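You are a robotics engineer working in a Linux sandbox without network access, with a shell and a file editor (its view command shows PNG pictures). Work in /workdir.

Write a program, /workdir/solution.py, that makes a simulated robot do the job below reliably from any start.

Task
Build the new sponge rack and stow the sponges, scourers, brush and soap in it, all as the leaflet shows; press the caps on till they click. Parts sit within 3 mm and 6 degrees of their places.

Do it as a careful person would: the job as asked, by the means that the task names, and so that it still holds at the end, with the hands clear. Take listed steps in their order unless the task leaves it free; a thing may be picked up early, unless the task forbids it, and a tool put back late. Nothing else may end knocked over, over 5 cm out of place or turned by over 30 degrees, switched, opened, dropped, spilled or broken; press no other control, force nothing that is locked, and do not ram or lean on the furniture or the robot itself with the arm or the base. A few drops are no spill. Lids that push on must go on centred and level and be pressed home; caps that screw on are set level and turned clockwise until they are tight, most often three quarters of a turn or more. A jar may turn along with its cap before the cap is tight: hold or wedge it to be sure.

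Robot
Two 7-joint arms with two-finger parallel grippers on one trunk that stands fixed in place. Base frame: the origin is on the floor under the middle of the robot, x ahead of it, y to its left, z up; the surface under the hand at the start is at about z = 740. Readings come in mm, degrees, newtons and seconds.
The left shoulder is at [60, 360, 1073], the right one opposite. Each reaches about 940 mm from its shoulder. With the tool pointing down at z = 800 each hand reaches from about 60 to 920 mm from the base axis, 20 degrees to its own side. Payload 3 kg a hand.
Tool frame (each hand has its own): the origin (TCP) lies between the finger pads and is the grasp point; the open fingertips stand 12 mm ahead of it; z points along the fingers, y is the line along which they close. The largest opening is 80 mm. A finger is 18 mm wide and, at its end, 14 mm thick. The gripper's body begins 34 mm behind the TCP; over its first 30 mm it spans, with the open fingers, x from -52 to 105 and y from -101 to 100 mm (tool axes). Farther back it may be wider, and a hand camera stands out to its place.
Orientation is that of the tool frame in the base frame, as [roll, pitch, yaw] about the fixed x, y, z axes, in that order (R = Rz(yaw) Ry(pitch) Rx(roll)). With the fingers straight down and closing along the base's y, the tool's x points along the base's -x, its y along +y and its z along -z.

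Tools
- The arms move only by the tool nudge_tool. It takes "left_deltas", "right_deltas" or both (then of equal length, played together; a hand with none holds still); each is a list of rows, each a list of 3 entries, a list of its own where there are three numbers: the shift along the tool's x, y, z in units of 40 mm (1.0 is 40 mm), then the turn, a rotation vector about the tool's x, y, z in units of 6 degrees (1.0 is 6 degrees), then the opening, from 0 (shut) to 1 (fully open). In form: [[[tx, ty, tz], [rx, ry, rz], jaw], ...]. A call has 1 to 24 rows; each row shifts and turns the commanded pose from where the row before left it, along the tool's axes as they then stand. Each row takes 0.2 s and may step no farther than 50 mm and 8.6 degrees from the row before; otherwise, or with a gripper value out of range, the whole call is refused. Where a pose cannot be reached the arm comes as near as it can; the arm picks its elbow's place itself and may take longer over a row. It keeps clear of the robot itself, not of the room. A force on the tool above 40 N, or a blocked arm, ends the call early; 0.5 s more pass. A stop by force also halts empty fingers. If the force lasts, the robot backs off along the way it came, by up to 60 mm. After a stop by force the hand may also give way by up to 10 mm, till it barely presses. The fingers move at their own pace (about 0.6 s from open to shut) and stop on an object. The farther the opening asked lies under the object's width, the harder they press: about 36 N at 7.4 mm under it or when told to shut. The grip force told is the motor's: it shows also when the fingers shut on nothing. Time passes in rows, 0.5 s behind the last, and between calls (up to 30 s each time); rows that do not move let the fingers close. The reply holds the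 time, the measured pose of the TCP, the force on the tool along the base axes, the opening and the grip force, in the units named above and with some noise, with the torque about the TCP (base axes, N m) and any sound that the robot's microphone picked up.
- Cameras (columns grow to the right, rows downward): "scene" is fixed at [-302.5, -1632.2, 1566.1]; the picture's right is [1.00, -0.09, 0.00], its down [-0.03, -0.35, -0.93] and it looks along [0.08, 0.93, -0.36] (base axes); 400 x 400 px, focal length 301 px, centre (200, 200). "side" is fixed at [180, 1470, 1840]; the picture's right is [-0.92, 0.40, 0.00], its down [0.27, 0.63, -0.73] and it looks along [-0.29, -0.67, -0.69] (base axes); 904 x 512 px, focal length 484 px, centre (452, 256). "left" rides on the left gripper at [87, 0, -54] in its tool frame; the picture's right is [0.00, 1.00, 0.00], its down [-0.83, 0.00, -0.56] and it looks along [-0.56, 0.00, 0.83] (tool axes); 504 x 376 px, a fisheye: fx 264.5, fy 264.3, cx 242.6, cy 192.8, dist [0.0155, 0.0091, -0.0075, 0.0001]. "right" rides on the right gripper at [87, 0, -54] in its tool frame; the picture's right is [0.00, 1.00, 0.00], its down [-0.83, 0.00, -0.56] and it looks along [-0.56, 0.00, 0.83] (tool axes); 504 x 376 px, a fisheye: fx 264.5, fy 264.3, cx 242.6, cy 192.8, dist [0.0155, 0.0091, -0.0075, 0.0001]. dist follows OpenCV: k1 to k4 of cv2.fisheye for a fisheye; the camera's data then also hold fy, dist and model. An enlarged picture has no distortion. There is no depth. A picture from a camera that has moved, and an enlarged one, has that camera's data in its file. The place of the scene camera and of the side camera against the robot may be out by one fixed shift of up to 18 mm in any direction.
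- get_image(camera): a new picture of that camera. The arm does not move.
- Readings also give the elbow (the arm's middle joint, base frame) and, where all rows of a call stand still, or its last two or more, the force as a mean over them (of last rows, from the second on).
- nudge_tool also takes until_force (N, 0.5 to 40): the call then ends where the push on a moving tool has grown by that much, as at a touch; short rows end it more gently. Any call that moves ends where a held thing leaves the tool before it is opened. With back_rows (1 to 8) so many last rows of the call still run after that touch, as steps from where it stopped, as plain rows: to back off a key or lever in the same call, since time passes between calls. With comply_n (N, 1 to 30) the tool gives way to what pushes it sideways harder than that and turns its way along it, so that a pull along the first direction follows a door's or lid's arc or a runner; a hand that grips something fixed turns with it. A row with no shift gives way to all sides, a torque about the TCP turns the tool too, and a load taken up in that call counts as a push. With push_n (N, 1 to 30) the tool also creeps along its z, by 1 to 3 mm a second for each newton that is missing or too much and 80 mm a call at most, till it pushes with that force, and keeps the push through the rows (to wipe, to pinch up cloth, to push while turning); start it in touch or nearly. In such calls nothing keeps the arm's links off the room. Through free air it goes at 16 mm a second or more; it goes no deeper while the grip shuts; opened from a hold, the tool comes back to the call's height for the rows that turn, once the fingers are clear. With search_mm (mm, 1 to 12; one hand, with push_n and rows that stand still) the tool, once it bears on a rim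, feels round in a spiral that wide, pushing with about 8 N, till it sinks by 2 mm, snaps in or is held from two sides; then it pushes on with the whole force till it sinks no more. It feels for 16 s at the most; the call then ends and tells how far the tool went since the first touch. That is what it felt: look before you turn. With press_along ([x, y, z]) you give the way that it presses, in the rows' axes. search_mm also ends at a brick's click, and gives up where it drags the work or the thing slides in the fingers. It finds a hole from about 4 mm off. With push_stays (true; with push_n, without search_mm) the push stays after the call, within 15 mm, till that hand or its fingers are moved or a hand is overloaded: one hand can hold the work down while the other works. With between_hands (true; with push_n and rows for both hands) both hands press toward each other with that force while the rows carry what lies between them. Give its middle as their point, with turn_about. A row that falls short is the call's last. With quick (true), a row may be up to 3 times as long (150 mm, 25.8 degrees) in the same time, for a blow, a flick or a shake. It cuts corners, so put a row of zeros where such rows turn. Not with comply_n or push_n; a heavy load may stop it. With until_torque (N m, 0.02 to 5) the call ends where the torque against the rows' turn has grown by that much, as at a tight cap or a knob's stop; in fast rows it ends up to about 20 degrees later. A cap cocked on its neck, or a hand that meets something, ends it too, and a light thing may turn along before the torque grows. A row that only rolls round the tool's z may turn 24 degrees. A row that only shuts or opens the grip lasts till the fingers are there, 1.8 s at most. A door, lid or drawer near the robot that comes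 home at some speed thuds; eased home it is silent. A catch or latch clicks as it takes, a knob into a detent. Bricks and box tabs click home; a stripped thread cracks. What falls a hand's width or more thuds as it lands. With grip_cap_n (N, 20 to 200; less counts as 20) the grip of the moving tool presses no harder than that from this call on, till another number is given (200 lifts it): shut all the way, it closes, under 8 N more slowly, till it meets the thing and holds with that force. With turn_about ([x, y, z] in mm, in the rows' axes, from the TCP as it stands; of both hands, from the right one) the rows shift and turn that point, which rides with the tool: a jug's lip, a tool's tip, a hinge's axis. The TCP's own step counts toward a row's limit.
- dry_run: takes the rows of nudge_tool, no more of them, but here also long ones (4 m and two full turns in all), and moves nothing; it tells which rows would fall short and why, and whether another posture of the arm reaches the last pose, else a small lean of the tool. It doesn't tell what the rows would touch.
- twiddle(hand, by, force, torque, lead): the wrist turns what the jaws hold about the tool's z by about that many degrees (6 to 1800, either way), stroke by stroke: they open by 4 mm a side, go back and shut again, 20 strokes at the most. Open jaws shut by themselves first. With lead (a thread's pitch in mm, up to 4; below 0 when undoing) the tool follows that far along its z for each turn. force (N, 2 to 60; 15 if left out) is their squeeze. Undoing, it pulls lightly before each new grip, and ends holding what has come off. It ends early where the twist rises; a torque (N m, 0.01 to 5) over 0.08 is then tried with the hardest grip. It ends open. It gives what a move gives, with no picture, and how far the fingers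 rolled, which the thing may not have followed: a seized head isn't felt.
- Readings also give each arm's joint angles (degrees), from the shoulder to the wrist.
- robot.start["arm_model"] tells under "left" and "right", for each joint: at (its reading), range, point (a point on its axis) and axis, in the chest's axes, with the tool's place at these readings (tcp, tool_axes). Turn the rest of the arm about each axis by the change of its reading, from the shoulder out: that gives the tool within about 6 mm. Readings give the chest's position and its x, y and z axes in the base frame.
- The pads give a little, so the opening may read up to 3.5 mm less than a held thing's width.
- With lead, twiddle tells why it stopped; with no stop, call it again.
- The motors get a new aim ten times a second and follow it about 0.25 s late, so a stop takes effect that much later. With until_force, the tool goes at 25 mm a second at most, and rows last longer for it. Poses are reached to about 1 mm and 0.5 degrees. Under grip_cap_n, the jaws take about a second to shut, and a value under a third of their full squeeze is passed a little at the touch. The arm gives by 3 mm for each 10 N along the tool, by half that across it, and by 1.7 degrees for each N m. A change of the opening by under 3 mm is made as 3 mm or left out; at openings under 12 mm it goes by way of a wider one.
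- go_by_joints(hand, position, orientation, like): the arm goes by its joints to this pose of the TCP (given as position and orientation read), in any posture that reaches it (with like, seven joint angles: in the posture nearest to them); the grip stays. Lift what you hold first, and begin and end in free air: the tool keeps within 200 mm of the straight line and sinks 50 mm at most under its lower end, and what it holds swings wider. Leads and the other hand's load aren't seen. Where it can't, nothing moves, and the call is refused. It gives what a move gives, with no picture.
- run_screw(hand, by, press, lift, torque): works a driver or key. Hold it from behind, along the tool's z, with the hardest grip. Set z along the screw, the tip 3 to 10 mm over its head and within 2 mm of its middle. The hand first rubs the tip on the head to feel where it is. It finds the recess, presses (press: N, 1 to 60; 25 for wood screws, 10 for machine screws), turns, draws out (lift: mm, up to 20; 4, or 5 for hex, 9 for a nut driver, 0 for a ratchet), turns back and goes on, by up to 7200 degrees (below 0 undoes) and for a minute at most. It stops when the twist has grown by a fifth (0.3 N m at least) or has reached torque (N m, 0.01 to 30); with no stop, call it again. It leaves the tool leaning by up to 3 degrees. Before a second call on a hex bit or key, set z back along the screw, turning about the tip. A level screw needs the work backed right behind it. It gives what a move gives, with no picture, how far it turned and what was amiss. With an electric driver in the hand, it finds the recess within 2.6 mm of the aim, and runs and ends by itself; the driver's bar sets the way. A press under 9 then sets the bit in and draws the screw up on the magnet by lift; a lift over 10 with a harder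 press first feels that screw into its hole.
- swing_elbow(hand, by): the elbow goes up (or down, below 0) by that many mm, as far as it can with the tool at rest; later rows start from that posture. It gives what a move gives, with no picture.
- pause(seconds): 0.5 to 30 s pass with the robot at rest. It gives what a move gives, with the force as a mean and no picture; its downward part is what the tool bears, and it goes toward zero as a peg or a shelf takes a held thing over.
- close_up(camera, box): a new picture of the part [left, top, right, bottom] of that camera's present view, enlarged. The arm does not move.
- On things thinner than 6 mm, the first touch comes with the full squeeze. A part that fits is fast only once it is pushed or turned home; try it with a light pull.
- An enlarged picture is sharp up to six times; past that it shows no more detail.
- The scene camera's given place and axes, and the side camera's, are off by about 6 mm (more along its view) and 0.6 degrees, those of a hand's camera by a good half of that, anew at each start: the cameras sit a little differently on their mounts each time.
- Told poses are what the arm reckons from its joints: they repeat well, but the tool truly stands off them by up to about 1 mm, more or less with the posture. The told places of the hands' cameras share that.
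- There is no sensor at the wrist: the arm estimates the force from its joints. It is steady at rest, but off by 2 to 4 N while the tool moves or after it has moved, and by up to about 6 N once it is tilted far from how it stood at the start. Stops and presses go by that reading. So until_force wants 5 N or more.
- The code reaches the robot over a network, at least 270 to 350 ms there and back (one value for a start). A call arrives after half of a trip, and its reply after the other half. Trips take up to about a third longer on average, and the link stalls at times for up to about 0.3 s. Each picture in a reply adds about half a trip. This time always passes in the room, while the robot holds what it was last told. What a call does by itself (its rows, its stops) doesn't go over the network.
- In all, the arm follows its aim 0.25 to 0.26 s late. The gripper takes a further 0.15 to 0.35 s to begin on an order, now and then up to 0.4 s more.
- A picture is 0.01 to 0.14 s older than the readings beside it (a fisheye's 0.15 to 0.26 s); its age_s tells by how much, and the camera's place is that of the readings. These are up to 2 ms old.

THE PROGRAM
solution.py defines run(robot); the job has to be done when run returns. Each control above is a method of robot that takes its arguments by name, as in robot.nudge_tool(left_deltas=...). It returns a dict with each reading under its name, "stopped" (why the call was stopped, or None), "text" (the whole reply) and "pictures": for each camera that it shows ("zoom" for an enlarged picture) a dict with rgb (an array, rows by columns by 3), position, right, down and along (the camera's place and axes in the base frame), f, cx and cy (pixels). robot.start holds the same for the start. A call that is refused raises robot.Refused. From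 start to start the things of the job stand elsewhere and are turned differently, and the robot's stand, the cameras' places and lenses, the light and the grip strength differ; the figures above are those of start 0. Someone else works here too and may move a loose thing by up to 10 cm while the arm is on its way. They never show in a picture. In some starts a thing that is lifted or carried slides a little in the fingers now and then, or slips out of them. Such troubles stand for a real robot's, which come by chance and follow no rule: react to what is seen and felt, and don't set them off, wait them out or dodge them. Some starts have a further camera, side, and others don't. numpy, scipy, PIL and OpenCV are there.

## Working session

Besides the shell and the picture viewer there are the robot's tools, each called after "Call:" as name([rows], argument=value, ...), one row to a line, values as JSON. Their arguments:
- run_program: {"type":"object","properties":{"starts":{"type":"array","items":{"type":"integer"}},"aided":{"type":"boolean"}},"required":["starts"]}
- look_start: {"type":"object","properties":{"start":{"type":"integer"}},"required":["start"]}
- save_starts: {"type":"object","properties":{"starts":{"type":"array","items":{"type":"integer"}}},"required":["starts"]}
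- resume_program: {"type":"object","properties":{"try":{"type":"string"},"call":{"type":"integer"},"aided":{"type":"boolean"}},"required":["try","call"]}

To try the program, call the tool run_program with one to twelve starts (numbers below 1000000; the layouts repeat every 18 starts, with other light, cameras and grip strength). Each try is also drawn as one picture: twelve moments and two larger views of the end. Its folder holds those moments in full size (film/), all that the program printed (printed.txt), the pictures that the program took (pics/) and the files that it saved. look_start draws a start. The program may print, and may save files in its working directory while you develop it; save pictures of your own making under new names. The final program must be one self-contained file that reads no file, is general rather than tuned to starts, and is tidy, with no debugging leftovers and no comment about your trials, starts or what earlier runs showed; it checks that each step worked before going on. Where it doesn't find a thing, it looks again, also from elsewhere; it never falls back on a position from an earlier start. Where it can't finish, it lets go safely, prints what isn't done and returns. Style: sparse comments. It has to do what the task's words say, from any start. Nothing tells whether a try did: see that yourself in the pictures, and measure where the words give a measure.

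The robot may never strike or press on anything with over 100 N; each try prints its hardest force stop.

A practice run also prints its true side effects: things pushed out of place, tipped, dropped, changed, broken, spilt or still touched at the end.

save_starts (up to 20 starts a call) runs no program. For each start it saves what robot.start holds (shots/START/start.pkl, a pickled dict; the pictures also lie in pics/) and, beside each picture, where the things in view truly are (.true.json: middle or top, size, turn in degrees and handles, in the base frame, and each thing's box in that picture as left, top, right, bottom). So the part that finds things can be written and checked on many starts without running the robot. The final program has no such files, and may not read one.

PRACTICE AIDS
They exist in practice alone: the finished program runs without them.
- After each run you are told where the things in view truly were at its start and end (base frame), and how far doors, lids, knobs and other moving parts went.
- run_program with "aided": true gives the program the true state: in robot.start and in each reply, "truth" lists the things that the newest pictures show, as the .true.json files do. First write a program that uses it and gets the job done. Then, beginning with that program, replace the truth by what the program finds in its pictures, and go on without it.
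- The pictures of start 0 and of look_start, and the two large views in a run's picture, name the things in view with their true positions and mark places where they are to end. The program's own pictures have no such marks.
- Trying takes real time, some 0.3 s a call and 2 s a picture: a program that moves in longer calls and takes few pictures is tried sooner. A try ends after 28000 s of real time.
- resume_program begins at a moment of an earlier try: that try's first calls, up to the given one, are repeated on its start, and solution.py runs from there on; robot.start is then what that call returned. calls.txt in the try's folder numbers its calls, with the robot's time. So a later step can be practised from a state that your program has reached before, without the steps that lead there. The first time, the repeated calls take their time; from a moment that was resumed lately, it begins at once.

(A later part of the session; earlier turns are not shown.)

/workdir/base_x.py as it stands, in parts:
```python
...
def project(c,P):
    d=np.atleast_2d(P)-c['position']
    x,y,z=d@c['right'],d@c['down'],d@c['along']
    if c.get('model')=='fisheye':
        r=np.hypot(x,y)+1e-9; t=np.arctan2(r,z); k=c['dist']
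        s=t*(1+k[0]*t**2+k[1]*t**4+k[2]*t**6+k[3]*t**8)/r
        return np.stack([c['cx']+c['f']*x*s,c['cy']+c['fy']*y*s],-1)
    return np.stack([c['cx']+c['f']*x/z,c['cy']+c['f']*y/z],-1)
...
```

```bash
mkdir -p /workdir/src; cd /workdir; cat > src/a_geom.py <<'E'
import itertools
from dataclasses import dataclass, field

import cv2
import numpy as np
from scipy import ndimage
from scipy.spatial.transform import Rotation

X, Y, Z = np.eye(3)


class Trouble(Exception):
    """A step did not work out; it may be tried again."""


# ---------------------------------------------------------------- poses (4 x 4, mm, degrees)

def frame(axes=None, at=(0, 0, 0)):
    pose = np.eye(4)
    if axes is not None:
        pose[:3, :3] = axes
    pose[:3, 3] = at
    return pose


def shift(x=0.0, y=0.0, z=0.0):
    return frame(at=(x, y, z))


def turn(axis, degrees=1.0):
    return frame(cv2.Rodrigues(np.radians(np.multiply(axis, degrees, dtype=float)))[0])


def flat(x, y, z, yaw=0.0):
    return shift(x, y, z) @ turn(Z, yaw)


def inverse(pose):
    return frame(pose[:3, :3].T, -pose[:3, :3].T @ pose[:3, 3])


def apply(pose, points):
    return np.asarray(points, float) @ pose[:3, :3].T + pose[:3, 3]


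def norm(v):
    return np.linalg.norm(v, axis=-1)


def unit(v):
    return v / np.maximum(norm(v), 1e-9)[..., None]


def rotvec(axes):
    return Rotation.from_matrix(axes[:3, :3]).as_rotvec(degrees=True)


def gap(a, b):
    """Distance and angle between two poses."""
    return norm(a[:3, 3] - b[:3, 3]), norm(rotvec(a[:3, :3] @ b[:3, :3].T))


def angle(a, b):
    return np.degrees(np.arccos(np.clip(unit(a) @ unit(b), -1, 1)))


def heading(v):
    return np.degrees(np.arctan2(v[1], v[0]))


def wrap(degrees, period=360):
    return (degrees + period / 2) % period - period / 2


def swing(a, b):
    """The least turn that takes direction a to b."""
    axis = np.cross(a, b)
    return turn(unit(axis) if norm(axis) > 1e-6 else unit(np.cross(a, [0.6, 0.8, 0.1])), angle(a, b))


def varied(pose, v):
    """The pose shifted by v[:3] and turned by v[3:], along its own axes."""
    return pose @ shift(*v[:3]) @ turn(v[3:])


def raised(pose, height):
    return shift(z=height) @ pose


def tool_down(at, yaw=0.0, lean=0.0):
    """Fingers down, the camera looking along yaw; lean swings the fingers that way."""
    return flat(*at, yaw) @ turn(Y, 180 - lean)


E
cat > src/b_vision.py <<'E'
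# ---------------------------------------------------------------- pictures and edge fitting

def _contrast(a, b):
    return (a - b) / (a + b + 20)


CUES = {
    'dark': lambda r, g, b: -0.4 * np.log(r + g + b + 60),
    'light': lambda r, g, b: 0.6 * np.log(r + g + b + 60),
    'red': lambda r, g, b: _contrast(r, np.maximum(g, b)),
    'green': lambda r, g, b: _contrast(g, np.maximum(r, b)),
    'blue': lambda r, g, b: _contrast(b, np.maximum(r, g)),
    'yellow': lambda r, g, b: _contrast(np.minimum(r, g), b),
    'teal': lambda r, g, b: _contrast(np.minimum(g, b), r),
    'wood': lambda r, g, b: _contrast(r, b),
}


class View:
    """An enlarged (pinhole) picture of a hand's camera."""

    def __init__(self, picture, mount, fingers=()):
        self.rgb = picture['rgb']
        self.f = picture['f']
        self.centre = np.array([picture['cx'], picture['cy']]) - 0.5
        axes = Rotation.from_matrix(np.column_stack([picture[k] for k in ('right', 'down', 'along')]))
        self.told = frame(axes.as_matrix(), picture['position'])
        self.mount = mount
        self.cues = {}
        self.free = np.ones(self.rgb.shape[:2], np.uint8)
        for corners in fingers:
            self.hide(corners)

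    @property
    def pose(self):
        return self.told @ self.mount

    @property
    def eye(self):
        return self.pose[:3, 3]

    def project(self, points, pose=None):
        local = apply(inverse(self.pose if pose is None else pose), points)
        return local[..., :2] / np.maximum(local[..., 2:], 1.0) * self.f + self.centre

    def on_plane(self, pixels, z):
        pixels = np.asarray(pixels, float)
        rays = np.concatenate([(pixels - self.centre) / self.f, np.ones_like(pixels[..., :1])], -1)
        rays = rays @ self.pose[:3, :3].T
        return self.eye + rays * (z - self.eye[2]) / np.minimum(rays[..., 2:], -1e-3)

    def scale(self, point):
        """Pixels to the millimetre."""
        return self.f / max((point - self.eye) @ self.pose[:3, 2], 20)

    def hide(self, corners):
        """Leaves out what a convex body covers."""
        hull = cv2.convexHull(np.clip(self.project(corners), -9000, 9000).astype(np.int32))
        cv2.fillConvexPoly(self.free, hull, 0)

    def shows(self, pixels):
        return sample(self.free, pixels, cv2.INTER_NEAREST) > 0

    def cue(self, name):
        if name not in self.cues:
            rgb = cv2.GaussianBlur(self.rgb.astype(np.float32), (0, 0), 0.8)
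            if name == 'edge':
                self.cues[name] = 0.5 * np.log(rgb + 20)
            elif name == 'grain':
                light = np.log(self.rgb.sum(2, dtype=np.float32) + 60)
                self.cues[name] = grain(light, self.scale(np.array([*self.eye[:2], TABLE])))
            else:
                self.cues[name] = CUES[name](*rgb.transpose(2, 0, 1))
        return self.cues[name]


def grain(light, scale):
    """Fine texture that runs every way, as on wire wool."""
    fine = cv2.GaussianBlur(light, (0, 0), 0.4 + 0.15 * scale)
    gx, gy = (cv2.Scharr(fine, cv2.CV_32F, *d) / 32 for d in ((1, 0), (0, 1)))
    xx, yy, xy = (cv2.GaussianBlur(m, (0, 0), 1 + 0.7 * scale) for m in (gx * gx, gy * gy, gx * gy))
    return np.sqrt(np.maximum((xx + yy) / 2 - np.hypot((xx - yy) / 2, xy), 0)) * (3 + 2 * scale)


def sample(image, pixels, how=cv2.INTER_LINEAR, border=cv2.BORDER_CONSTANT):
    spots = np.asarray(pixels, np.float32).reshape(-1, 2)
    padded = np.zeros((len(spots) // 1024 + 1, 1024, 2), np.float32)
    padded.reshape(-1, 2)[:len(spots)] = spots
    values = cv2.remap(image, padded, None, how, borderMode=border)
    return values.reshape(-1, *image.shape[2:])[:len(spots)].reshape(np.shape(pixels)[:-1] + image.shape[2:])


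class Shape:
    """What of a thing makes edges: outlines of convex bodies, rims and wires."""

    def __init__(self):
        self.points = np.zeros((0, 3))
        self.parts = []

    def _add(self, points, kind, cue, facing=None):
        self.parts.append((len(self.points) + np.arange(len(points)), kind, cue, facing))
        self.points = np.vstack([self.points, points])
        return self

    def body(self, points, cue='edge'):
        return self._add(points, 'body', cue)

    def rim(self, points, facing=None, cue='edge'):
        """A line that shows from the side it faces; its cue lies on its left."""
        return self._add(points, 'rim', cue, facing)

    def edges(self, view, pose, spacing):
        """Spots on the visible edges, as (vertex, vertex, share), their cues and their normals."""
        pixels = view.project(apply(pose, self.points))
        towards = inverse(pose)[:3] @ [*view.eye, 1]
        hulls = {k: ids[cv2.convexHull(np.float32(pixels[ids]), clockwise=True, returnPoints=False)[:, 0]]
                 for k, (ids, kind, _, _) in enumerate(self.parts) if kind == 'body'}
        found = []
        for k, (ids, kind, cue, facing) in enumerate(self.parts):
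            if cue is None or (facing is not None and unit(towards - self.points[ids[0]]) @ facing < 0.15):
                continue
            line = np.append(hulls[k], hulls[k][0]) if kind == 'body' else ids
            steps = np.diff(pixels[line], axis=0)
            length = np.append(0, np.cumsum(norm(steps) + 1e-9))
            at = np.arange(spacing / 2, length[-1], max(spacing, length[-1] / 400))
            i = np.searchsorted(length, at) - 1
            share = (at - length[i]) / (length[i + 1] - length[i])
            spots = pixels[line[i]] + steps[i] * share[:, None]
            keep = view.shows(spots)
            for other, hull in hulls.items():
                if other != k and kind == 'body':
                    keep &= ~inside(pixels[hull], spots)
            normal = unit(steps[i])[:, ::-1] * [-1, 1]
            if keep.any():
                found.append((line[i][keep], line[i + 1][keep], share[keep], cue, normal[keep]))
        return found


def inside(hull, spots):
    sides = unit(np.roll(hull, -1, 0) - hull)[:, ::-1] * [-1, 1]
    return (spots @ sides.T - (sides * hull).sum(1)).max(1, initial=-1e9) < 1.5


def edge_strength(view, cue, spots, normals, offsets):
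    """How strong an edge of that cue lies at each offset along the normals."""
    along = normals[:, ::-1] * [1, -1]
    grid = spots[:, None] + normals[:, None] * np.append(offsets[0] - 1, np.append(offsets, offsets[-1] + 1))[:, None]
    profile = sum(sample(view.cue(cue), grid + along[:, None] * k, border=cv2.BORDER_REPLICATE)
                  for k in (-3, -1.5, 0, 1.5, 3)) / 5
    fall = profile[:, :-2] - profile[:, 2:]
    fall = norm(fall) / 1.7 if cue == 'edge' else np.maximum(fall, 0)
    return fall * view.shows(grid[:, 1:-1])


def match_edges(shape, pose, view, reach, spacing=7):
    """For spots on the shape's edges, the picture's edge within reach (mm)."""
    points = apply(pose, shape.points)
    scale = view.scale(points.mean(0))
    span = int(np.ceil(reach * scale)) + 2
    offsets = np.arange(-span, span + 1.0)
    found = []
    for a, b, share, cue, normals in shape.edges(view, pose, spacing):
        ends = view.project(points[a]), view.project(points[b])
        spots = ends[0] + (ends[1] - ends[0]) * share[:, None]
        strength = edge_strength(view, cue, spots, normals, offsets)
        middle = strength[:, 1:-1]
        peaks = middle * (middle >= strength[:, :-2]) * (middle > strength[:, 2:])
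        k = (np.sqrt(peaks) * np.exp(-(offsets[1:-1] / span) ** 2)).argmax(1)
        low, top, high = (strength[np.arange(len(k)), k + d] for d in range(3))
        offset = offsets[k + 1] + np.clip((high - low) / (4 * top - 2 * low - 2 * high + 1e-9), -0.5, 0.5)
        weight = np.clip(peaks[np.arange(len(k)), k] / 0.04 - 0.15, 0, 1)
        found.append((a, b, share, normals, spots + normals * offset[:, None], weight))
    return (view, scale, *map(np.concatenate, zip(*found))) if found else None


def misfits(match, points, camera=None):
    """The distances (mm) of matched edges from the shape's edges."""
    view, scale, a, b, share, normals, targets, _ = match
    first, second = view.project(points[a], camera), view.project(points[b], camera)
    return ((first + (second - first) * share[:, None] - targets) * normals).sum(1) / scale


def solve(residuals, weights, start, spread, tolerance):
    """Robust least squares; spread says how far each number is likely to be from zero."""
    v = np.array(start, float)
    free = np.flatnonzero(spread)
    prior = np.diag(1 / np.asarray(spread, float)[free] ** 2)
    r = residuals(v)
    jacobian = np.column_stack([(residuals(v + 0.01 * step) - r) / 0.01 for step in np.eye(len(v))[free]])
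    step = np.zeros(len(free))
    for _ in range(6):
        w = weights / (1 + ((r + jacobian @ step) / tolerance) ** 2) ** 1.5 / (0.5 + 4 * tolerance) ** 2
        weighted = jacobian.T * w
        step = -np.linalg.solve(weighted @ jacobian + prior, weighted @ r + prior @ v[free])
    v[free] += step
    return v


def fit(shape, pose, views, spread, reach=4.0, finest=0.5):
    """Draws the pose onto the edges in the views. Gives it and the share of its edges that agree."""
    v = np.zeros(6)
    for near in np.geomspace(reach, finest, 6):
        matches = [m for m in (match_edges(shape, varied(pose, v), view, near) for view in views) if m]
        if not matches:
            return pose, 0.0
        weights = np.concatenate([m[-1] for m in matches])

        def residuals(u):
            points = apply(varied(pose, u), shape.points)
            return np.concatenate([misfits(m, points) for m in matches])

        v = solve(residuals, weights, v, spread, near / 2)
    return varied(pose, v), float(np.mean(weights * (abs(residuals(v)) < finest)))


E
cat > dev.py <<'E'
import glob,pickle,json,os,sys
for _f in sorted(glob.glob('/workdir/src/[a-y]_*.py')): exec(compile(open(_f).read(),_f,'exec'))
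from PIL import Image
def load(f): return pickle.load(open(f,'rb'))
def tile(ims,out='v/a.png',cols=4,scale=1):
    ims=[cv2.resize(i,None,fx=scale,fy=scale,interpolation=cv2.INTER_AREA) for i in ims]
    w=max(i.shape[1] for i in ims);h=max(i.shape[0] for i in ims)
    M=np.zeros((h*((len(ims)+cols-1)//cols),w*cols,3),np.uint8)
    for k,i in enumerate(ims): M[(k//cols)*h:(k//cols)*h+i.shape[0],(k%cols)*w:(k%cols)*w+i.shape[1]]=i
    Image.fromarray(M).save(out)
def draw(view,items,label='',spacing=4):
    im=np.clip(255*(view.rgb/230.)**0.8,0,255).astype(np.uint8)
    for shape,pose in items:
        P=apply(pose,shape.points)
        for a,b,s,cue,n in shape.edges(view,pose,spacing):
            p,q=view.project(P[a]),view.project(P[b])
            for u in p+(q-p)*s[:,None]: im[int(np.clip(round(u[1]),0,im.shape[0]-1)),int(np.clip(round(u[0]),0,im.shape[1]-1))]=(255,0,60)
    cv2.putText(im,label,(3,14),0,.5,(255,255,0)); return im
def show(p): return np.round([*p[:3,3],heading(p[:3,0]),angle(p[:3,2],Z)],2).tolist()
def fitdims(make,x0,spread,views,mount=None,reaches=(4,3,2,1.5,1,.7,.5,.4,.3,.3)):
    """make(x)->(shape,pose); with mount also fits the camera"""
    x0=np.array(x0,float); n=len(x0); v=np.zeros(n+6); m0=views[0].mount.copy()
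    sp=list(spread)+([4,4,4,.5,.5,.5] if mount else [0]*6)
    for near in reaches:
        ms=[m for m in (match_edges(s,p,w,near,5) for s,p in [make(x0+v[:n])] for w in views) if m]
        W=np.concatenate([m[-1] for m in ms])
        def res(u):
            s,p=make(x0+u[:n]); P=apply(p,s.points)
            return np.concatenate([misfits(m,P,m[0].told@varied(m0,u[n:]) if mount else None) for m in ms])
        v=solve(res,W,v,sp,near/2)
        if mount: views[0].mount[:]=varied(m0,v[n:])
    r=res(v); print('rms',np.sqrt(np.average(np.minimum(r,.6)**2,weights=W)).round(3),'inl',np.mean(W*(abs(r)<.4)).round(2),'mount',v[n:].round(2))
    return x0+v[:n]
E
cat > src/c_shapes.py <<'E'
TABLE = 740.0

def ring(radius, z, n=48):
    t = np.linspace(0, 2 * np.pi, n + 1)
    return np.column_stack([radius * np.cos(t), radius * np.sin(t), np.full(n + 1, float(z))])


def lathe(*profile):
    return np.vstack([ring(r, z) for r, z in profile])


def oblong(a, b, corner, z):
    """A closed line round a rectangle of half sides a and b."""
    arcs = ring(corner, z, 24)
    sides = ((1, 1), (-1, 1), (-1, -1), (1, -1))
    line = np.vstack([arcs[6 * k:6 * k + 7] + [i * (a - corner), j * (b - corner), 0] for k, (i, j) in enumerate(sides)])
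    return np.vstack([line, line[:1]])


def box(xs, ys, zs):
    return np.array(list(itertools.product(xs, ys, zs)), float)
E
python3 - <<'E'
exec(open('dev.py').read())
M=np.eye(4)
V=[View(load(f'runs/{f}.pkl'),M) for f in ['005_start0/base','005_start0/baseL','005_start0/baseR','005_start0/posts','005_start0/postsL','005_start0/postsR','005_start0/sockL','007_start0/so','006_start0/L1','007_start0/tp','007_start0/sp2','007_start0/tp2']]
def rib(cx,cy,a,b,z0,z1): return np.vstack([oblong(a,b,.8,z0),oblong(a,b,.8,z1-.8),oblong(a-.7,b-.7,.3,z1)])+[cx,cy,0]
def make(x):
    s=Shape(); px,py,yaw,zp,zr,ex,ea,eb,sx,sy,sa,sb,ta,tb,zt,zs,r1,r2,r3=x
    for i in(1,-1):
        s.body(rib(i*ex,0,ea,eb,zp,zr),'dark')
        for j in(1,-1): s.body(rib(i*sx,j*sy,sa,sb,zp,zr),'dark')
        for r in (r1,r2): s.rim(ring(r,zs)+[i*134,0,0],Z)
        s.rim(ring(r3,zs-(r2-r3))+[i*134,0,0],Z)
    s.body(box((-ta,ta),(-55,-55+tb),(zp,zt)),'teal')
    s.rim(oblong(150,55,.3,zp),Z)
    return s,flat(px,py,740,yaw)
x=[569,144,-86,7,12,113,2,30,80,46,20,2,40,5,13,27,12.5,10.5,8.5]
x=fitdims(make,x,[5,5,2]+[0]*16,V,mount=True)
x=fitdims(make,x,[5,5,2]+[2]*12+[0,.3,.3,.3],V,mount=True,reaches=(2,1.5,1,.7,.5,.4,.3,.3))
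print(x.round(2)); print(M.round(3)); np.save('M0L.npy',M)
tile([draw(v,[make(x)]) for v in V[:8]])
E
```

```text
rms 0.497 inl 0.44 mount [ 3.1  -0.18 -7.47  0.01  0.01  0.24]
rms 0.428 inl 0.55 mount [-0.12 -0.42  0.65 -0.11  0.1  -0.47]
[568.19 144.58 -86.16   6.94  13.09 113.87   1.61  29.73  80.17  45.7
  19.64   1.64  39.63   5.58  13.75  27.    12.52  10.2    8.55]
[[ 1.000e+00  4.000e-03  2.000e-03  2.982e+00]
 [-4.000e-03  1.000e+00  2.000e-03 -6.020e-01]
 [-2.000e-03 -2.000e-03  1.000e+00 -6.819e+00]
 [ 0.000e+00  0.000e+00  0.000e+00  1.000e+00]]
```

View /workdir/v/a.png

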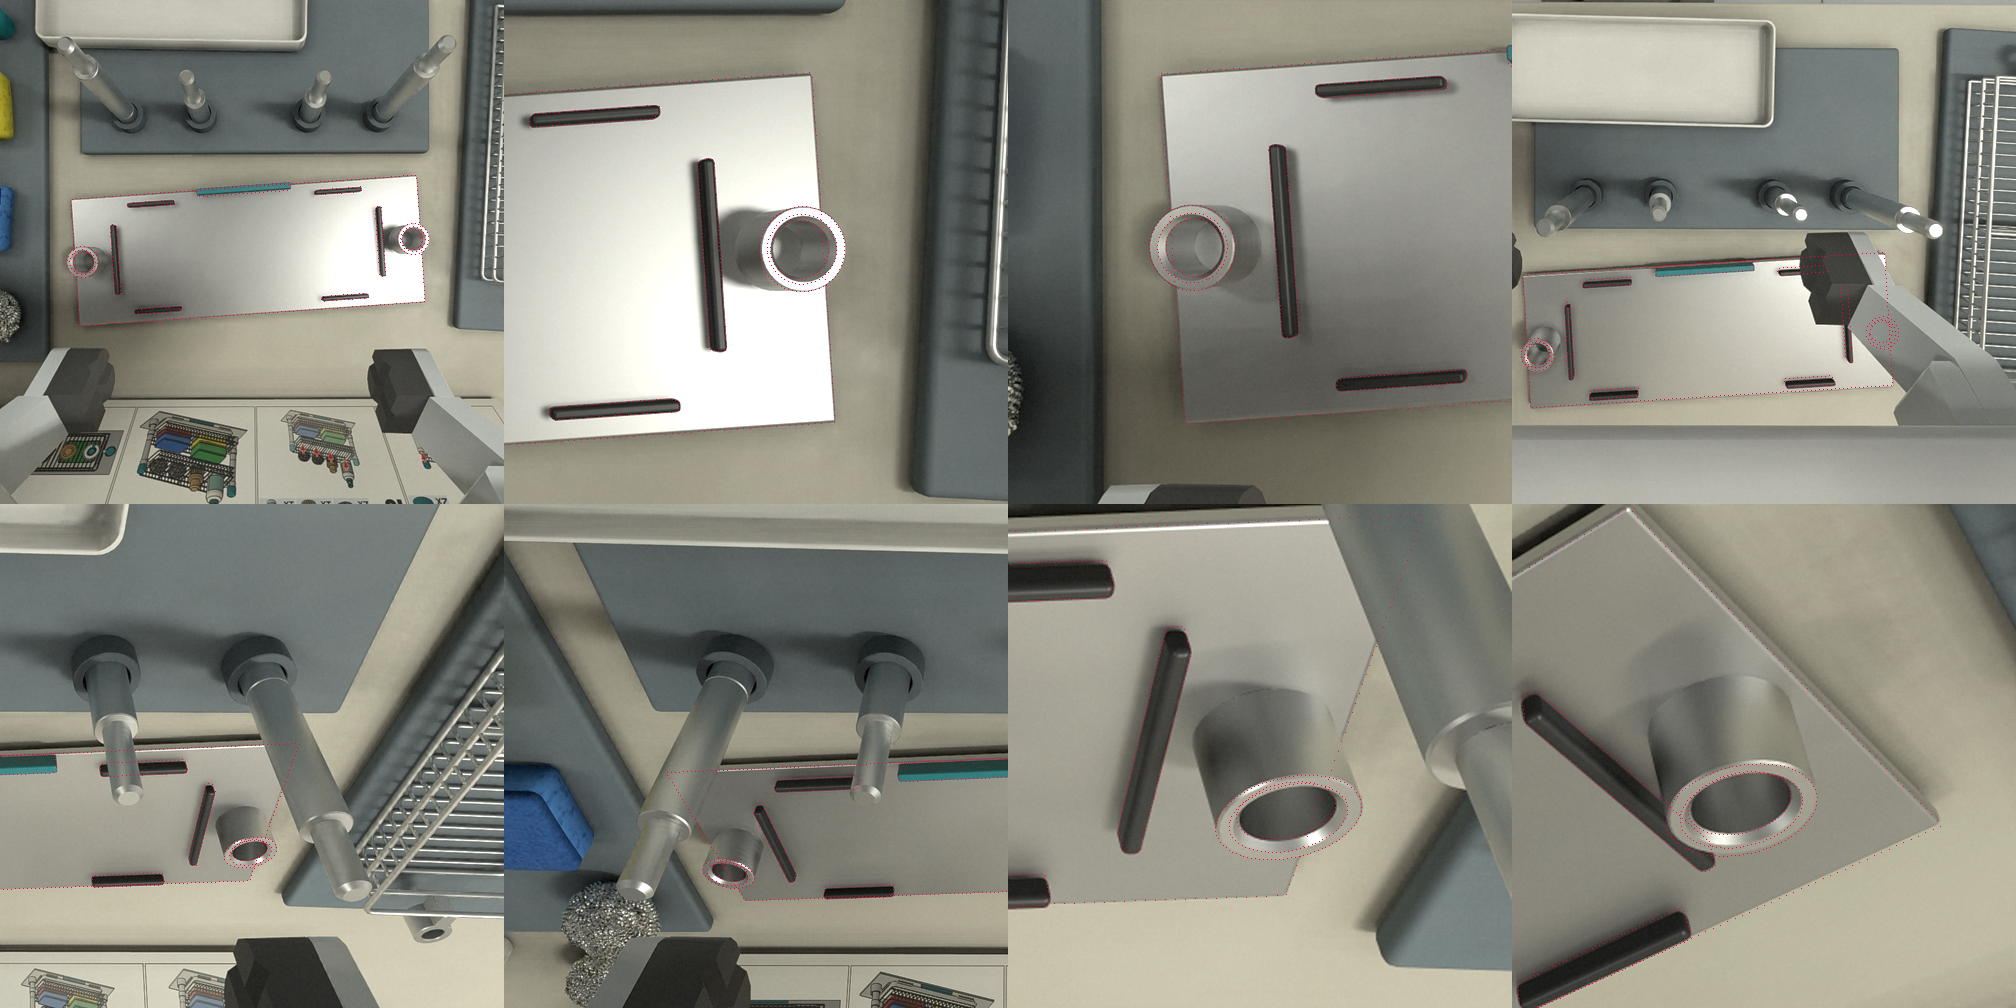

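```bash
cd /workdir; cat > t1.py <<'E'
exec(open('dev.py').read())
M=np.load('M0L.npy')
names=['005_start0/base','005_start0/baseL','005_start0/baseR','005_start0/posts','005_start0/postsL','005_start0/postsR','005_start0/sockL','007_start0/so','006_start0/L1','007_start0/tp','007_start0/sp2','007_start0/tp2']
V=[View(load(f'runs/{f}.pkl'),M) for f in names]
def rib(cx,cy,a,b,z0,z1): return np.vstack([oblong(a,b,.8,z0),oblong(a,b,.8,z1-.8),oblong(a-.7,b-.7,.3,z1)])+[cx,cy,0]
def make(x):
    s=Shape(); px,py,yaw,zp,zr,ex,ea,eb,sx,sy,sa,sb,ta,tb,zt,zs,r1,r2,r3=x
    for i in(1,-1):
        s.body(rib(i*ex,0,ea,eb,zp,zr),'dark')
        for j in(1,-1): s.body(rib(i*sx,j*sy,sa,sb,zp,zr),'dark')
        for r in (r1,r2): s.rim(ring(r,zs)+[i*134,0,0],Z)
        s.rim(ring(r3,zs-(r2-r3))+[i*134,0,0],Z)
    s.body(box((-ta,ta),(-55,-55+tb),(zp,zt)),'teal')
    s.rim(oblong(150,55,.3,zp),Z)
    return s,flat(px,py,740,yaw)
x=[568.19,144.58,-86.16,7,13,114,1.7,30,80,45.8,20,1.7,40,5.5,13.7,27,12.5,10.3,8.5]
x=fitdims(make,x,[5,5,2]+[0]*16,V,mount=True,reaches=(5,5,4,4,3,3,2,1,.5))
print(x[:3],M[:3,3],rotvec(M))
s,p=make(x)
for n,v in zip(names,V):
    q,a=fit(s,p,[v],[5,5,0,0,0,.3],5,.4); print(n,(q-p)[:2,3].round(2),round(a,2),v.f,v.centre,v.told[:3,3])
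E
python3 t1.py
```

```text
rms 0.441 inl 0.53 mount [ 0.18  0.66 -0.42  0.11 -0.03  0.04]
[568.34925847 144.61097651 -86.15899715] [ 3.16362634  0.05634922 -7.24439713] [ 1.68118142e-05  8.02355673e-02 -1.93555334e-01]
005_start0/base [-0.06  0.03] 0.48 350.5 [250.4 250.9] [ 567.8  144.4 1043.6]
005_start0/baseL [-0.02  0.14] 0.69 966.2 [-149.6  283. ] [ 567.9  144.4 1043.6]
005_start0/baseR [-0.14 -0.07] 0.65 968.0 [649.1 217.9] [ 567.9  144.4 1043.6]
005_start0/posts [1.21 0.11] 0.32 385.2 [159.1 124.6] [ 400.1  110.4 1059. ]
005_start0/postsL [ 0.02 -0.2 ] 0.55 678.9 [ -1.7 244.1] [293.7 148.2 960.5]
005_start0/postsR [0.85 0.2 ] 0.48 678.5 [509.4 245.7] [293.8 148.2 960.6]
005_start0/sockL [0.19 0.02] 0.7 1880.1 [-417.1   23.8] [293.8 148.2 960.6]
007_start0/so [-0.56 -0.02] 0.72 1880.1 [-383.   287.6] [302.9 351.5 965.7]
006_start0/L1 [0.32 0.38] 0.47 395.4 [251.6 351.3] [ 549.7  143.7 1148.2]
007_start0/tp [-0.08 -0.55] 0.61 1020.0 [124.4 231.3] [272.6 225.1 981.8]
007_start0/sp2 [ 0.99 -0.18] 0.55 1545.9 [376.4 225.5] [302.9 351.6 965.7]
007_start0/tp2 [-0.21  0.06] 0.55 962.7 [148.  290.8] [302.9 351.5 965.7]
```

```bash
cd /workdir; cat > t2.py <<'E'
exec(open('dev.py').read())
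M=np.load('M0L.npy')
VV=lambda ns,M=M:[View(load(f'runs/{f}.pkl'),M) for f in ns]
ims=[]
def post(x):
    px,py,h1,h2,r1,r2,c=x
    s=Shape().body(lathe((r1,12),(r1,h1-.5))).body(lathe((r2,h1),(r2,h2-c),(r2-c,h2))).rim(ring(r2-c,h2),Z).rim(ring(r1-.5,h1),Z)
    return s,flat(px,py,750)
V=VV(['007_start0/sp','007_start0/sp2','005_start0/postsL']); x=fitdims(post,[456,195,40,72,8,5,1.5],[2,2,2,2,.3,.3,.3],V,reaches=(2,2,1.5,1,.7,.5,.4,.3)); print('short',x.round(2)); ims+=[draw(V[1],[post(x)])]
V=VV(['007_start0/tp','007_start0/tp2','005_start0/postsL']); x=fitdims(post,[456,255,84,108,8,5,1.5],[2,2,2,2,.3,.3,.3],V,reaches=(2,2,1.5,1,.7,.5,.4,.3)); print('tall',x.round(2)); ims+=[draw(V[1],[post(x)])]
def basket(x):
    px,py,yaw,a,b,zr,zt,zb,ro,ri,w=x
    s=Shape()
    for i in(1,-1):
        s.body(lathe((ro,zb),(ro,zt))+[i*134,0,0]).rim(ring(ri,zt)+[i*134,0,0],Z)
        s.body(np.vstack([ring(w,t,12)[:,[2,0,1]] for t in(-108,108)])+[0,i*b,zr],'light')
        s.body(np.vstack([ring(w,t,12)[:,[0,2,1]] for t in(-38,38)])+[i*a,0,zr],'light')
    return s,flat(px,py,750,yaw)
V=VV(['005_start0/'+n for n in 'sb1 sb2 sbs1 sbs2 sb sbs'.split()]); x=fitdims(basket,[481,395,-3,116,46,28.5,28,16,9.5,5.6,1.5],[2,2,1,1,1,1,3,3,.3,.3,.1],V,reaches=(2,2,1.5,1,.7,.5,.4,.3)); print('basket',x.round(2)); ims+=[draw(v,[basket(x)]) for v in V[:4]+V[5:]]
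def pan(x):
    px,py,yaw,a,b,c,t=x
    return Shape().rim(oblong(a,b,c,16),Z).rim(oblong(a-t,b-t,c-t,16),Z),flat(px,py,750,yaw)
V=VV(['005_start0/pan','005_start0/posts','006_start0/L1']); x=fitdims(pan,[357,83,89,110,42,9,2],[2,2,1,1,1,2,1],V,reaches=(2,2,1.5,1,.7,.5,.4)); print('pan',x.round(2)); ims+=[draw(V[0],[pan(x)])]
tile(ims)
E
python3 t2.py
```

```text
rms 0.294 inl 0.62 mount [0. 0. 0. 0. 0. 0.]
short [456.   194.97  38.71  70.92   8.08   5.04   1.58]
rms 0.24 inl 0.68 mount [0. 0. 0. 0. 0. 0.]
tall [455.14 255.69  83.42 107.57   8.05   5.03   1.51]
rms 0.367 inl 0.52 mount [0. 0. 0. 0. 0. 0.]
basket [480.63 396.11  -3.06 115.79  46.14  28.7   29.35  16.05   9.55   5.5
   1.42]
rms 0.55 inl 0.76 mount [0. 0. 0. 0. 0. 0.]
pan [3.5630e+02 8.3330e+01 8.8820e+01 1.1068e+02 4.2230e+01 8.7000e+00
 9.0000e-02]
```

View /workdir/v/a.png

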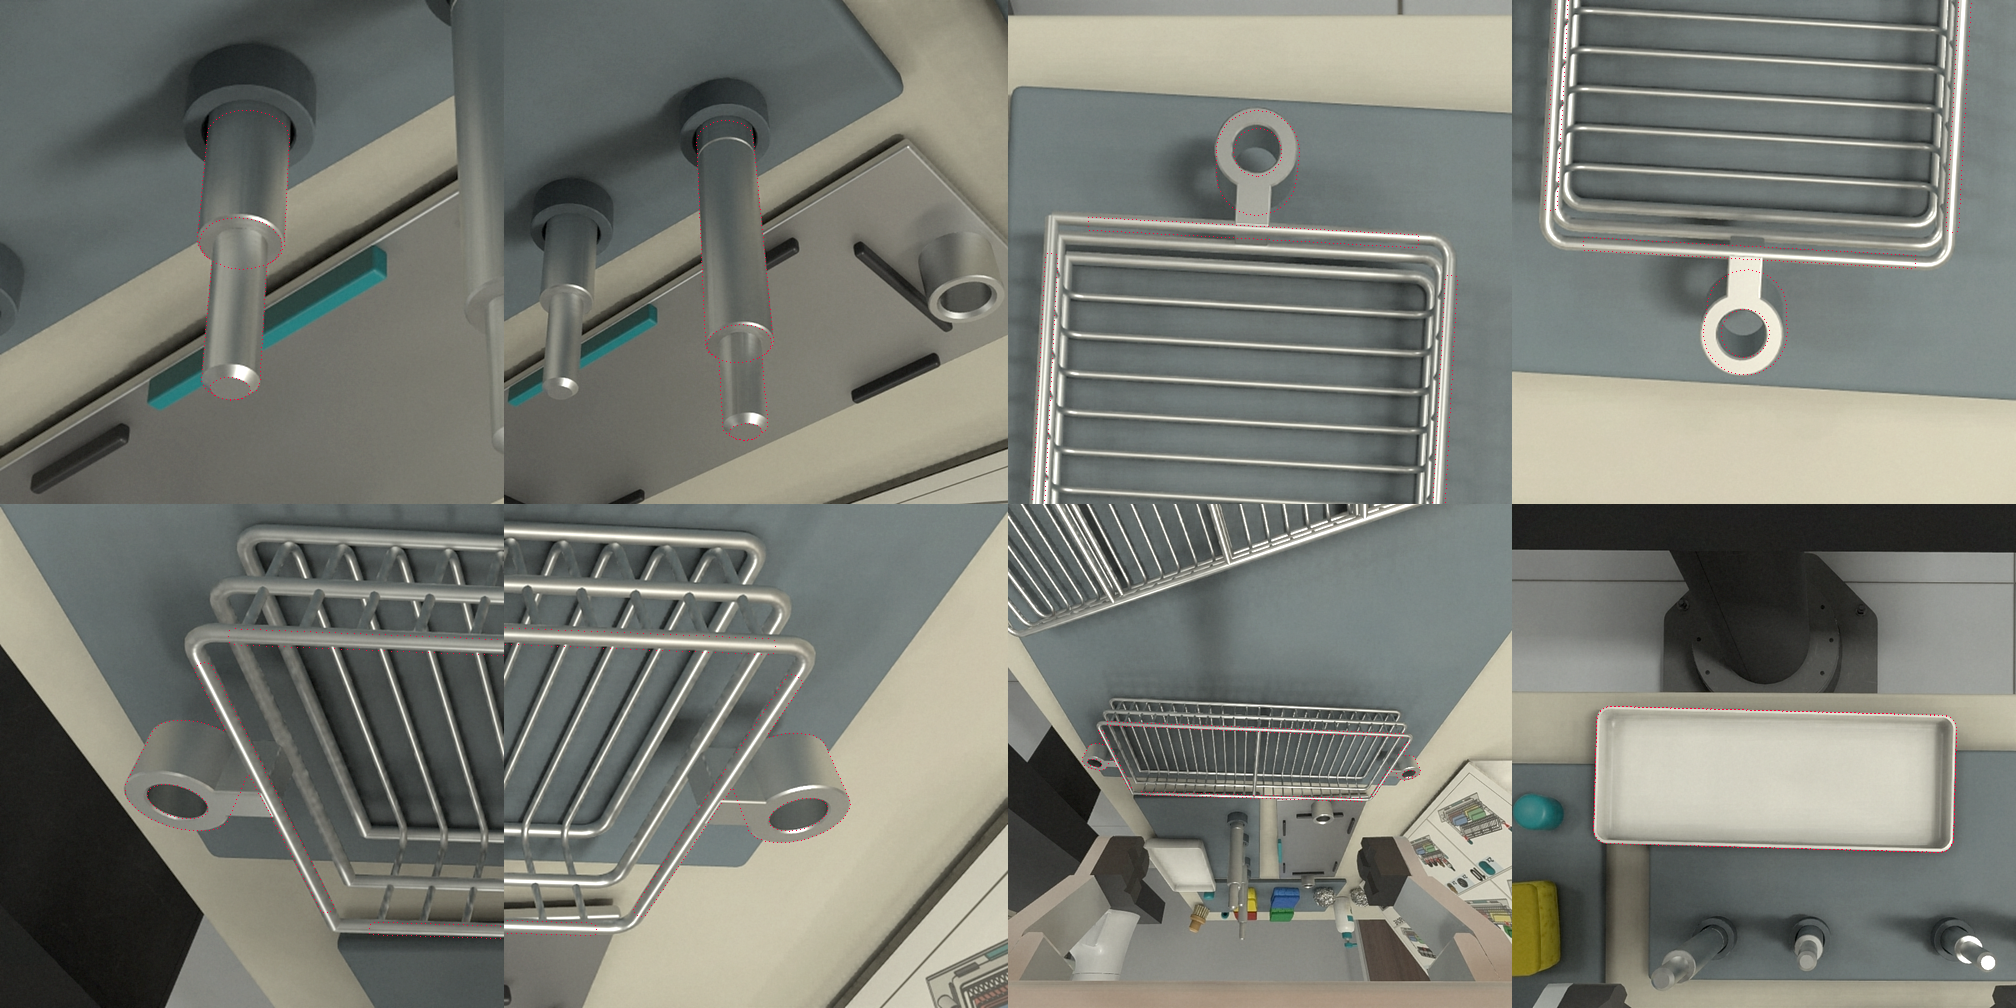

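```bash
cd /workdir; sed -i 's/^from scipy.spatial.transform import Rotation/from scipy.spatial import ConvexHull\nfrom scipy.spatial.transform import Rotation/' src/a_geom.py
cat > src/d_arm.py <<'E'
# ---------------------------------------------------------------- the arms

OPEN = 80.0
CAMERA = frame(np.column_stack([Y, [-0.8276, 0, -0.5613], [-0.5613, 0, 0.8276]]), (87, 0, -54))
PICTURE = np.array([504, 376])
HAND = [((-25, 25), (-103, 103), (-112, -34)), ((-53, -24), (-19, 19), (-84, -43)),
        ((25, 80), (-12, 12), (-98, -66)), ((74, 100), (-23, 23), (-84, -46)), ((100, 115), (-23, 23), (-78, -52)),
        ((-47, 47), (-47, 47), (-280, -107)), ((-20, 20), (-103, 103), (-160, -107))]


def finger_boxes(opening):
    parts = ((9, 0, 14, -6, 12), (10, 8, 20, -15, -6), (11, 12, 26, -36, -15))
    return [((-x, x), sorted((s * (opening / 2 + y0), s * (opening / 2 + y1))), (z0, z1))
            for s in (1, -1) for x, y0, y1, z0, z1 in parts]


class Arm:
    def __init__(self, robot, side):
        self.robot, self.side = robot, side
        self.sign = 1 if side == 'left' else -1
        model = robot.start['arm_model'][side]
        chest = frame(np.transpose(robot.start['chest axes']), robot.start['chest position'])
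        self.zero, self.limits = np.array(model['at']), np.array(model['range'])
        self.pivots = apply(chest, model['point'])
        self.axes = np.array(model['axis']) @ chest[:3, :3].T
        self.tcp = chest @ frame(np.transpose(model['tool_axes']), model['tcp'])
        self.shoulder = self.pivots[0]
        self.lens = robot.start['pictures'][side]
        self.mount = np.eye(4)
        self.read(robot.start)
        self.aim = self.pose.copy()
        self.jaw = self.width
        self.held = None

    def read(self, reply):
        get = lambda name: reply[f'{self.side}_{name}']
        self.pose = frame(Rotation.from_euler('xyz', get('orientation'), degrees=True).as_matrix(), get('position'))
        self.force, self.width = np.array(get('force')), get('width')
        self.joints = np.array(get('joint angles'))
        self.reply = reply

    def chain(self, joints):
        """The tool's pose, and each joint's pivot and axis."""
        pose, pivots, axes = np.eye(4), np.empty((7, 3)), np.empty((7, 3))
        for k, by in enumerate(joints - self.zero):
            pivots[k], axes[k] = pose[:3, :3] @ self.pivots[k] + pose[:3, 3], pose[:3, :3] @ self.axes[k]
            step = turn(self.axes[k], by)
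            step[:3, 3] = self.pivots[k] - step[:3, :3] @ self.pivots[k]
            pose = pose @ step
        return pose @ self.tcp, pivots, axes

    def reach(self, goal, joints, rounds=8, margin=5):
        """Joint angles for the goal, found from these on, or None."""
        low, high = self.limits[:, 0] + margin, self.limits[:, 1] - margin
        low[3] += 18
        for k in range(rounds):
            pose, pivots, axes = self.chain(joints)
            error = np.append((goal[:3, 3] - pose[:3, 3]) / 300, np.radians(rotvec(goal[:3, :3] @ pose[:3, :3].T)))
            if k and norm(error) < 0.004:
                return joints
            jacobian = np.vstack([np.cross(axes, pose[:3, 3] - pivots).T / 300, axes.T])
            pseudo = jacobian.T @ np.linalg.inv(jacobian @ jacobian.T + 1e-4 * np.eye(6))
            ease = (np.eye(7) - pseudo @ jacobian) @ ((self.zero - joints) * [1, 1, 1, 1, 1, 1, 0] * (0.1 if k < rounds / 4 else 0))
            step = np.degrees(pseudo @ error) + ease
            joints = np.clip(joints + step / max(1, abs(step).max() / 20), low, high)
        return None

    def balls(self, joints):
        """Centres and radii of balls that hold the wrist and the forearm."""
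        _, pivots, axes = self.chain(joints)
        wrist, elbow = pivots[5], pivots[3]
        centres = [wrist + axes[5] * k for k in (-55, 0, 55)] + [wrist + (elbow - wrist) * k for k in (0.3, 0.6, 1)]
        return np.array(centres), np.array([66, 72, 66, 85, 75, 75])

    def send(self, poses, **options):
        """Plays the poses as rows; tells whether all of them ran."""
        for k in range(0, len(poses), 24):
            rows = []
            for pose in poses[k:k + 24]:
                step = inverse(self.aim) @ pose
                rows.append([(step[:3, 3] / 40).tolist(), (rotvec(step) / 6).tolist(), self.jaw / OPEN])
                self.aim = pose
            self.read(self.robot.nudge_tool(**{f'{self.side}_deltas': rows}, **options))
            if self.reply['stopped']:
                self.aim = self.pose.copy()
                return False
        return True

    def follow(self, poses, stride=30.0, **options):
        rows = [row for a, b in zip([self.aim] + poses, poses) for row in between(a, b, stride)]
        return self.send(rows, **options)

    def go(self, *poses, stride=30.0):
        """Moves through free air and makes sure of getting there."""
        poses = list(poses)
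        for _ in range(3):
            if not self.follow(poses, stride):
                raise Trouble(f'the {self.side} arm was stopped: {self.reply["stopped"]}')
            far, twisted = gap(self.pose, self.aim)
            if far < 1.3 and twisted < 0.6:
                return
            self.aim, poses = self.pose.copy(), poses[-1:]
        if far > 3 or twisted > 2:
            raise Trouble(f'the {self.side} arm fell short')

    def rest(self, rows=2):
        self.send([self.aim] * rows)

    def grip(self, opening, force=200):
        self.jaw = float(np.clip(opening, 0, OPEN))
        self.send([self.aim] * 3, grip_cap_n=force)

    def look(self, points, margin=8.0):
        """An enlarged picture of the place where the points are, or None if it is out of sight."""
        camera = self.pose @ CAMERA @ self.mount
        local = apply(inverse(camera), points)
        sideways = norm(local[:, :2]) + 1e-9
        off = np.arctan2(sideways, local[:, 2])
        bent = off * (1 + np.polyval([*self.lens['dist'][::-1], 0], off ** 2))
        pixels = local[:, :2] * (bent / sideways * self.lens['f'])[:, None] + [self.lens['cx'], self.lens['cy']]
        pad = margin * self.lens['f'] / norm(local).min()
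        low, high = pixels.min(0) - pad, pixels.max(0) + pad
        grow = np.maximum(60 - (high - low), 0) / 2
        low, high = (np.clip(corner, 8, PICTURE - 8).round() for corner in (low - grow, high + grow))
        if (high - low).min() < 30:
            return None
        picture = self.robot.close_up(camera=self.side, box=[int(n) for n in (*low, *high)])['pictures']['zoom']
        view = View(picture, self.mount)
        tool = view.told @ inverse(CAMERA)
        for xs, ys, zs in finger_boxes(self.width) + [((-25, 25), (-60, 60), (-50, -34))]:
            view.hide(apply(tool, box(np.add(xs, (-1, 1)), np.add(ys, (-1, 1)), np.add(zs, (-1, 1)))))
        return view


def between(a, b, stride, twist=7.0):
    far, twisted = gap(a, b)
    count = int(max(1, np.ceil(far / stride - 0.01), np.ceil(twisted / twist - 0.01)))
    spin = rotvec(inverse(a) @ b)
    return [frame((a @ turn(spin * t))[:3, :3], a[:3, 3] + (b - a)[:3, 3] * t) for t in np.arange(1, count + 1) / count]


def sweep(a, b, pivot, long_way):
    """Poses from a to b on an arc round the pivot, turning about the vertical the short or the long way."""
    x, y, z, w = Rotation.from_matrix(b[:3, :3] @ a[:3, :3].T).as_quat()
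    yaw = wrap(2 * np.degrees(np.arctan2(z, w)))
    yaw -= long_way * np.copysign(360, yaw)
    tilt = rotvec(inverse(a) @ turn(Z, -yaw) @ b)
    ends = [np.array([norm((p[:3, 3] - pivot)[:2]), heading(p[:3, 3] - pivot), p[2, 3]]) for p in (a, b)]
    count = int(max(1, np.ceil(gap(a, b)[0] / 27), np.ceil(np.hypot(yaw, norm(tilt)) / 6.8)))
    poses = []
    for t in np.arange(1, count + 1) / count:
        radius, bearing, height = ends[0] + (ends[1] - ends[0]) * t
        at = apply(flat(*pivot[:2], height, bearing), radius * X)
        poses.append(frame((turn(Z, yaw * t) @ a @ turn(tilt * t))[:3, :3], at))
    return poses


class Space:
    """What is in the arms' way, as a cloud of points above the worktop."""

    def __init__(self, clouds):
        self.points = np.vstack([np.zeros((0, 3)), *clouds])

    def room(self, tool, opening, load=None):
        """The clearance (mm) of the fingers, and of the hand with its load."""
        local = apply(inverse(tool), self.points[abs(self.points - tool[:3, 3]).max(1) < 260])
        clearances = []
        for boxes in finger_boxes(opening), HAND + ([load] if load is not None else []):
            least = 30.0
            for sides in np.array(boxes, float):
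                middle, half = sides.mean(1), (sides[:, 1] - sides[:, 0]) / 2
                least = min(least, tool[2, :3] @ middle + tool[2, 3] - abs(tool[2, :3]) @ half - TABLE)
                out = (abs(local - middle) - half).max(1, initial=-1e9)
                least = min(least, out.min(initial=30))
            clearances.append(least)
        return clearances

    def spares(self, arm, joints):
        centres, radii = arm.balls(joints)
        for centre, radius in zip(centres, radii):
            if centre[2] - radius < TABLE + 15:
                return False
            near = self.points[self.points[:, 2] > centre[2] - radius - 8]
            if norm(near - centre).min(initial=1e9) < radius + 8:
                return False
        return True

    def trace(self, arm, joints, poses):
        """The joint angles after following the poses, or None if the arm can't."""
        for pose in poses:
            joints = arm.reach(pose, joints)
            if joints is None or not self.spares(arm, joints):
                return None
        return joints

    def route(self, arm, start, joints, goal, opening, load=None):
        """A clear way from start to goal, up, across and down. Gives its poses and the last joint angles."""
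        floor = min(start[2, 3], goal[2, 3])
        for long_way in (False, True):
            for height in floor + np.array([0, 40, 80, 120, 170, 230, 300]):
                a, b = (raised(p, max(height - p[2, 3], 0)) for p in (start, goal))
                across = sweep(a, b, arm.shoulder, long_way)
                poses = between(start, a, 30) + across + between(b, goal, 30)
                needed = min(12, *self.room(start, opening, load), *self.room(goal, opening, load)) - 1
                if any(min(self.room(p, opening, load)) < needed for p in poses):
                    continue
                end = self.trace(arm, joints, poses)
                if end is not None:
                    return poses, end
                if Space([]).trace(arm, joints, poses) is None:
                    break
        return None


E
cat > build.py <<'E'
import glob,sys
src=''.join(open(f).read() for f in sorted(glob.glob('/workdir/src/[a-y]_*.py')))
src+=open(sys.argv[1]).read() if len(sys.argv)>1 else open('/workdir/src/z_run.py').read()
open('/workdir/solution.py','w').write(src); compile(src,'s','exec')
E
mkdir -p ex; cat > ex/e1.py <<'E'
import pickle
def run(robot):
    L,R=Arm(robot,'left'),Arm(robot,'right')
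    S=Space([]); b=np.array([t for t in robot.start['truth'] if t['name']=='rack base'][0]['centre'])
    def goto(a,g):
        r=S.route(a,a.aim,a.joints,g,80)
        if r is None: print('no route'); return False
        a.go(*r[0]); print(a.side[0],np.round(r[1]-a.joints).astype(int).tolist(),a.joints.round().astype(int).tolist(),np.round(gap(a.pose,g),1)); return True
    out=[]
    for a,o in((L,R),(R,L)):
        goto(o,tool_down((340,o.sign*600,1100),o.sign*40))
        for yaw,el,d in((0,90,400),(-70,60,330),(70,60,330),(0,55,300),(a.sign*-130,75,300),(a.sign*-30,85,280),(a.sign*-90,90,300)):
            T=tool_down((0,0,0),yaw,90-el-34.15); c=T@CAMERA
            T[:3,3]=b-c[:3,2]*d-c[:3,3]
            if goto(a,T):
                a.rest()
                for xs in((-150,0),(0,150)):
                    v=a.look(b+box((-55,55),xs,(0,10)))
                    if v: v.mount=None; out.append((a.side,'base',v.__dict__))
        for w in(80,20):
            a.grip(w); v=a.look(apply(a.pose,box((-9,9),(-w/2-26,w/2+26),(-25,12)))); out.append((a.side,a.width,v.__dict__))
        a.grip(80)
    pickle.dump(out,open('cal.pkl','wb'))
    r=robot.dry_run(right_deltas=[[[0,1,0],[0,0,0],1],[[0,0,0],[0,0,40],1],[[10,0,0],[0,0,0],1]]); print(list(r)); print(r['text'])
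    r=robot.dry_run(right_deltas=[[[0,0,-1],[0,0,0],1]]); print(r['text'])
E
python3 build.py ex/e1.py
```

```text
(no output)
```

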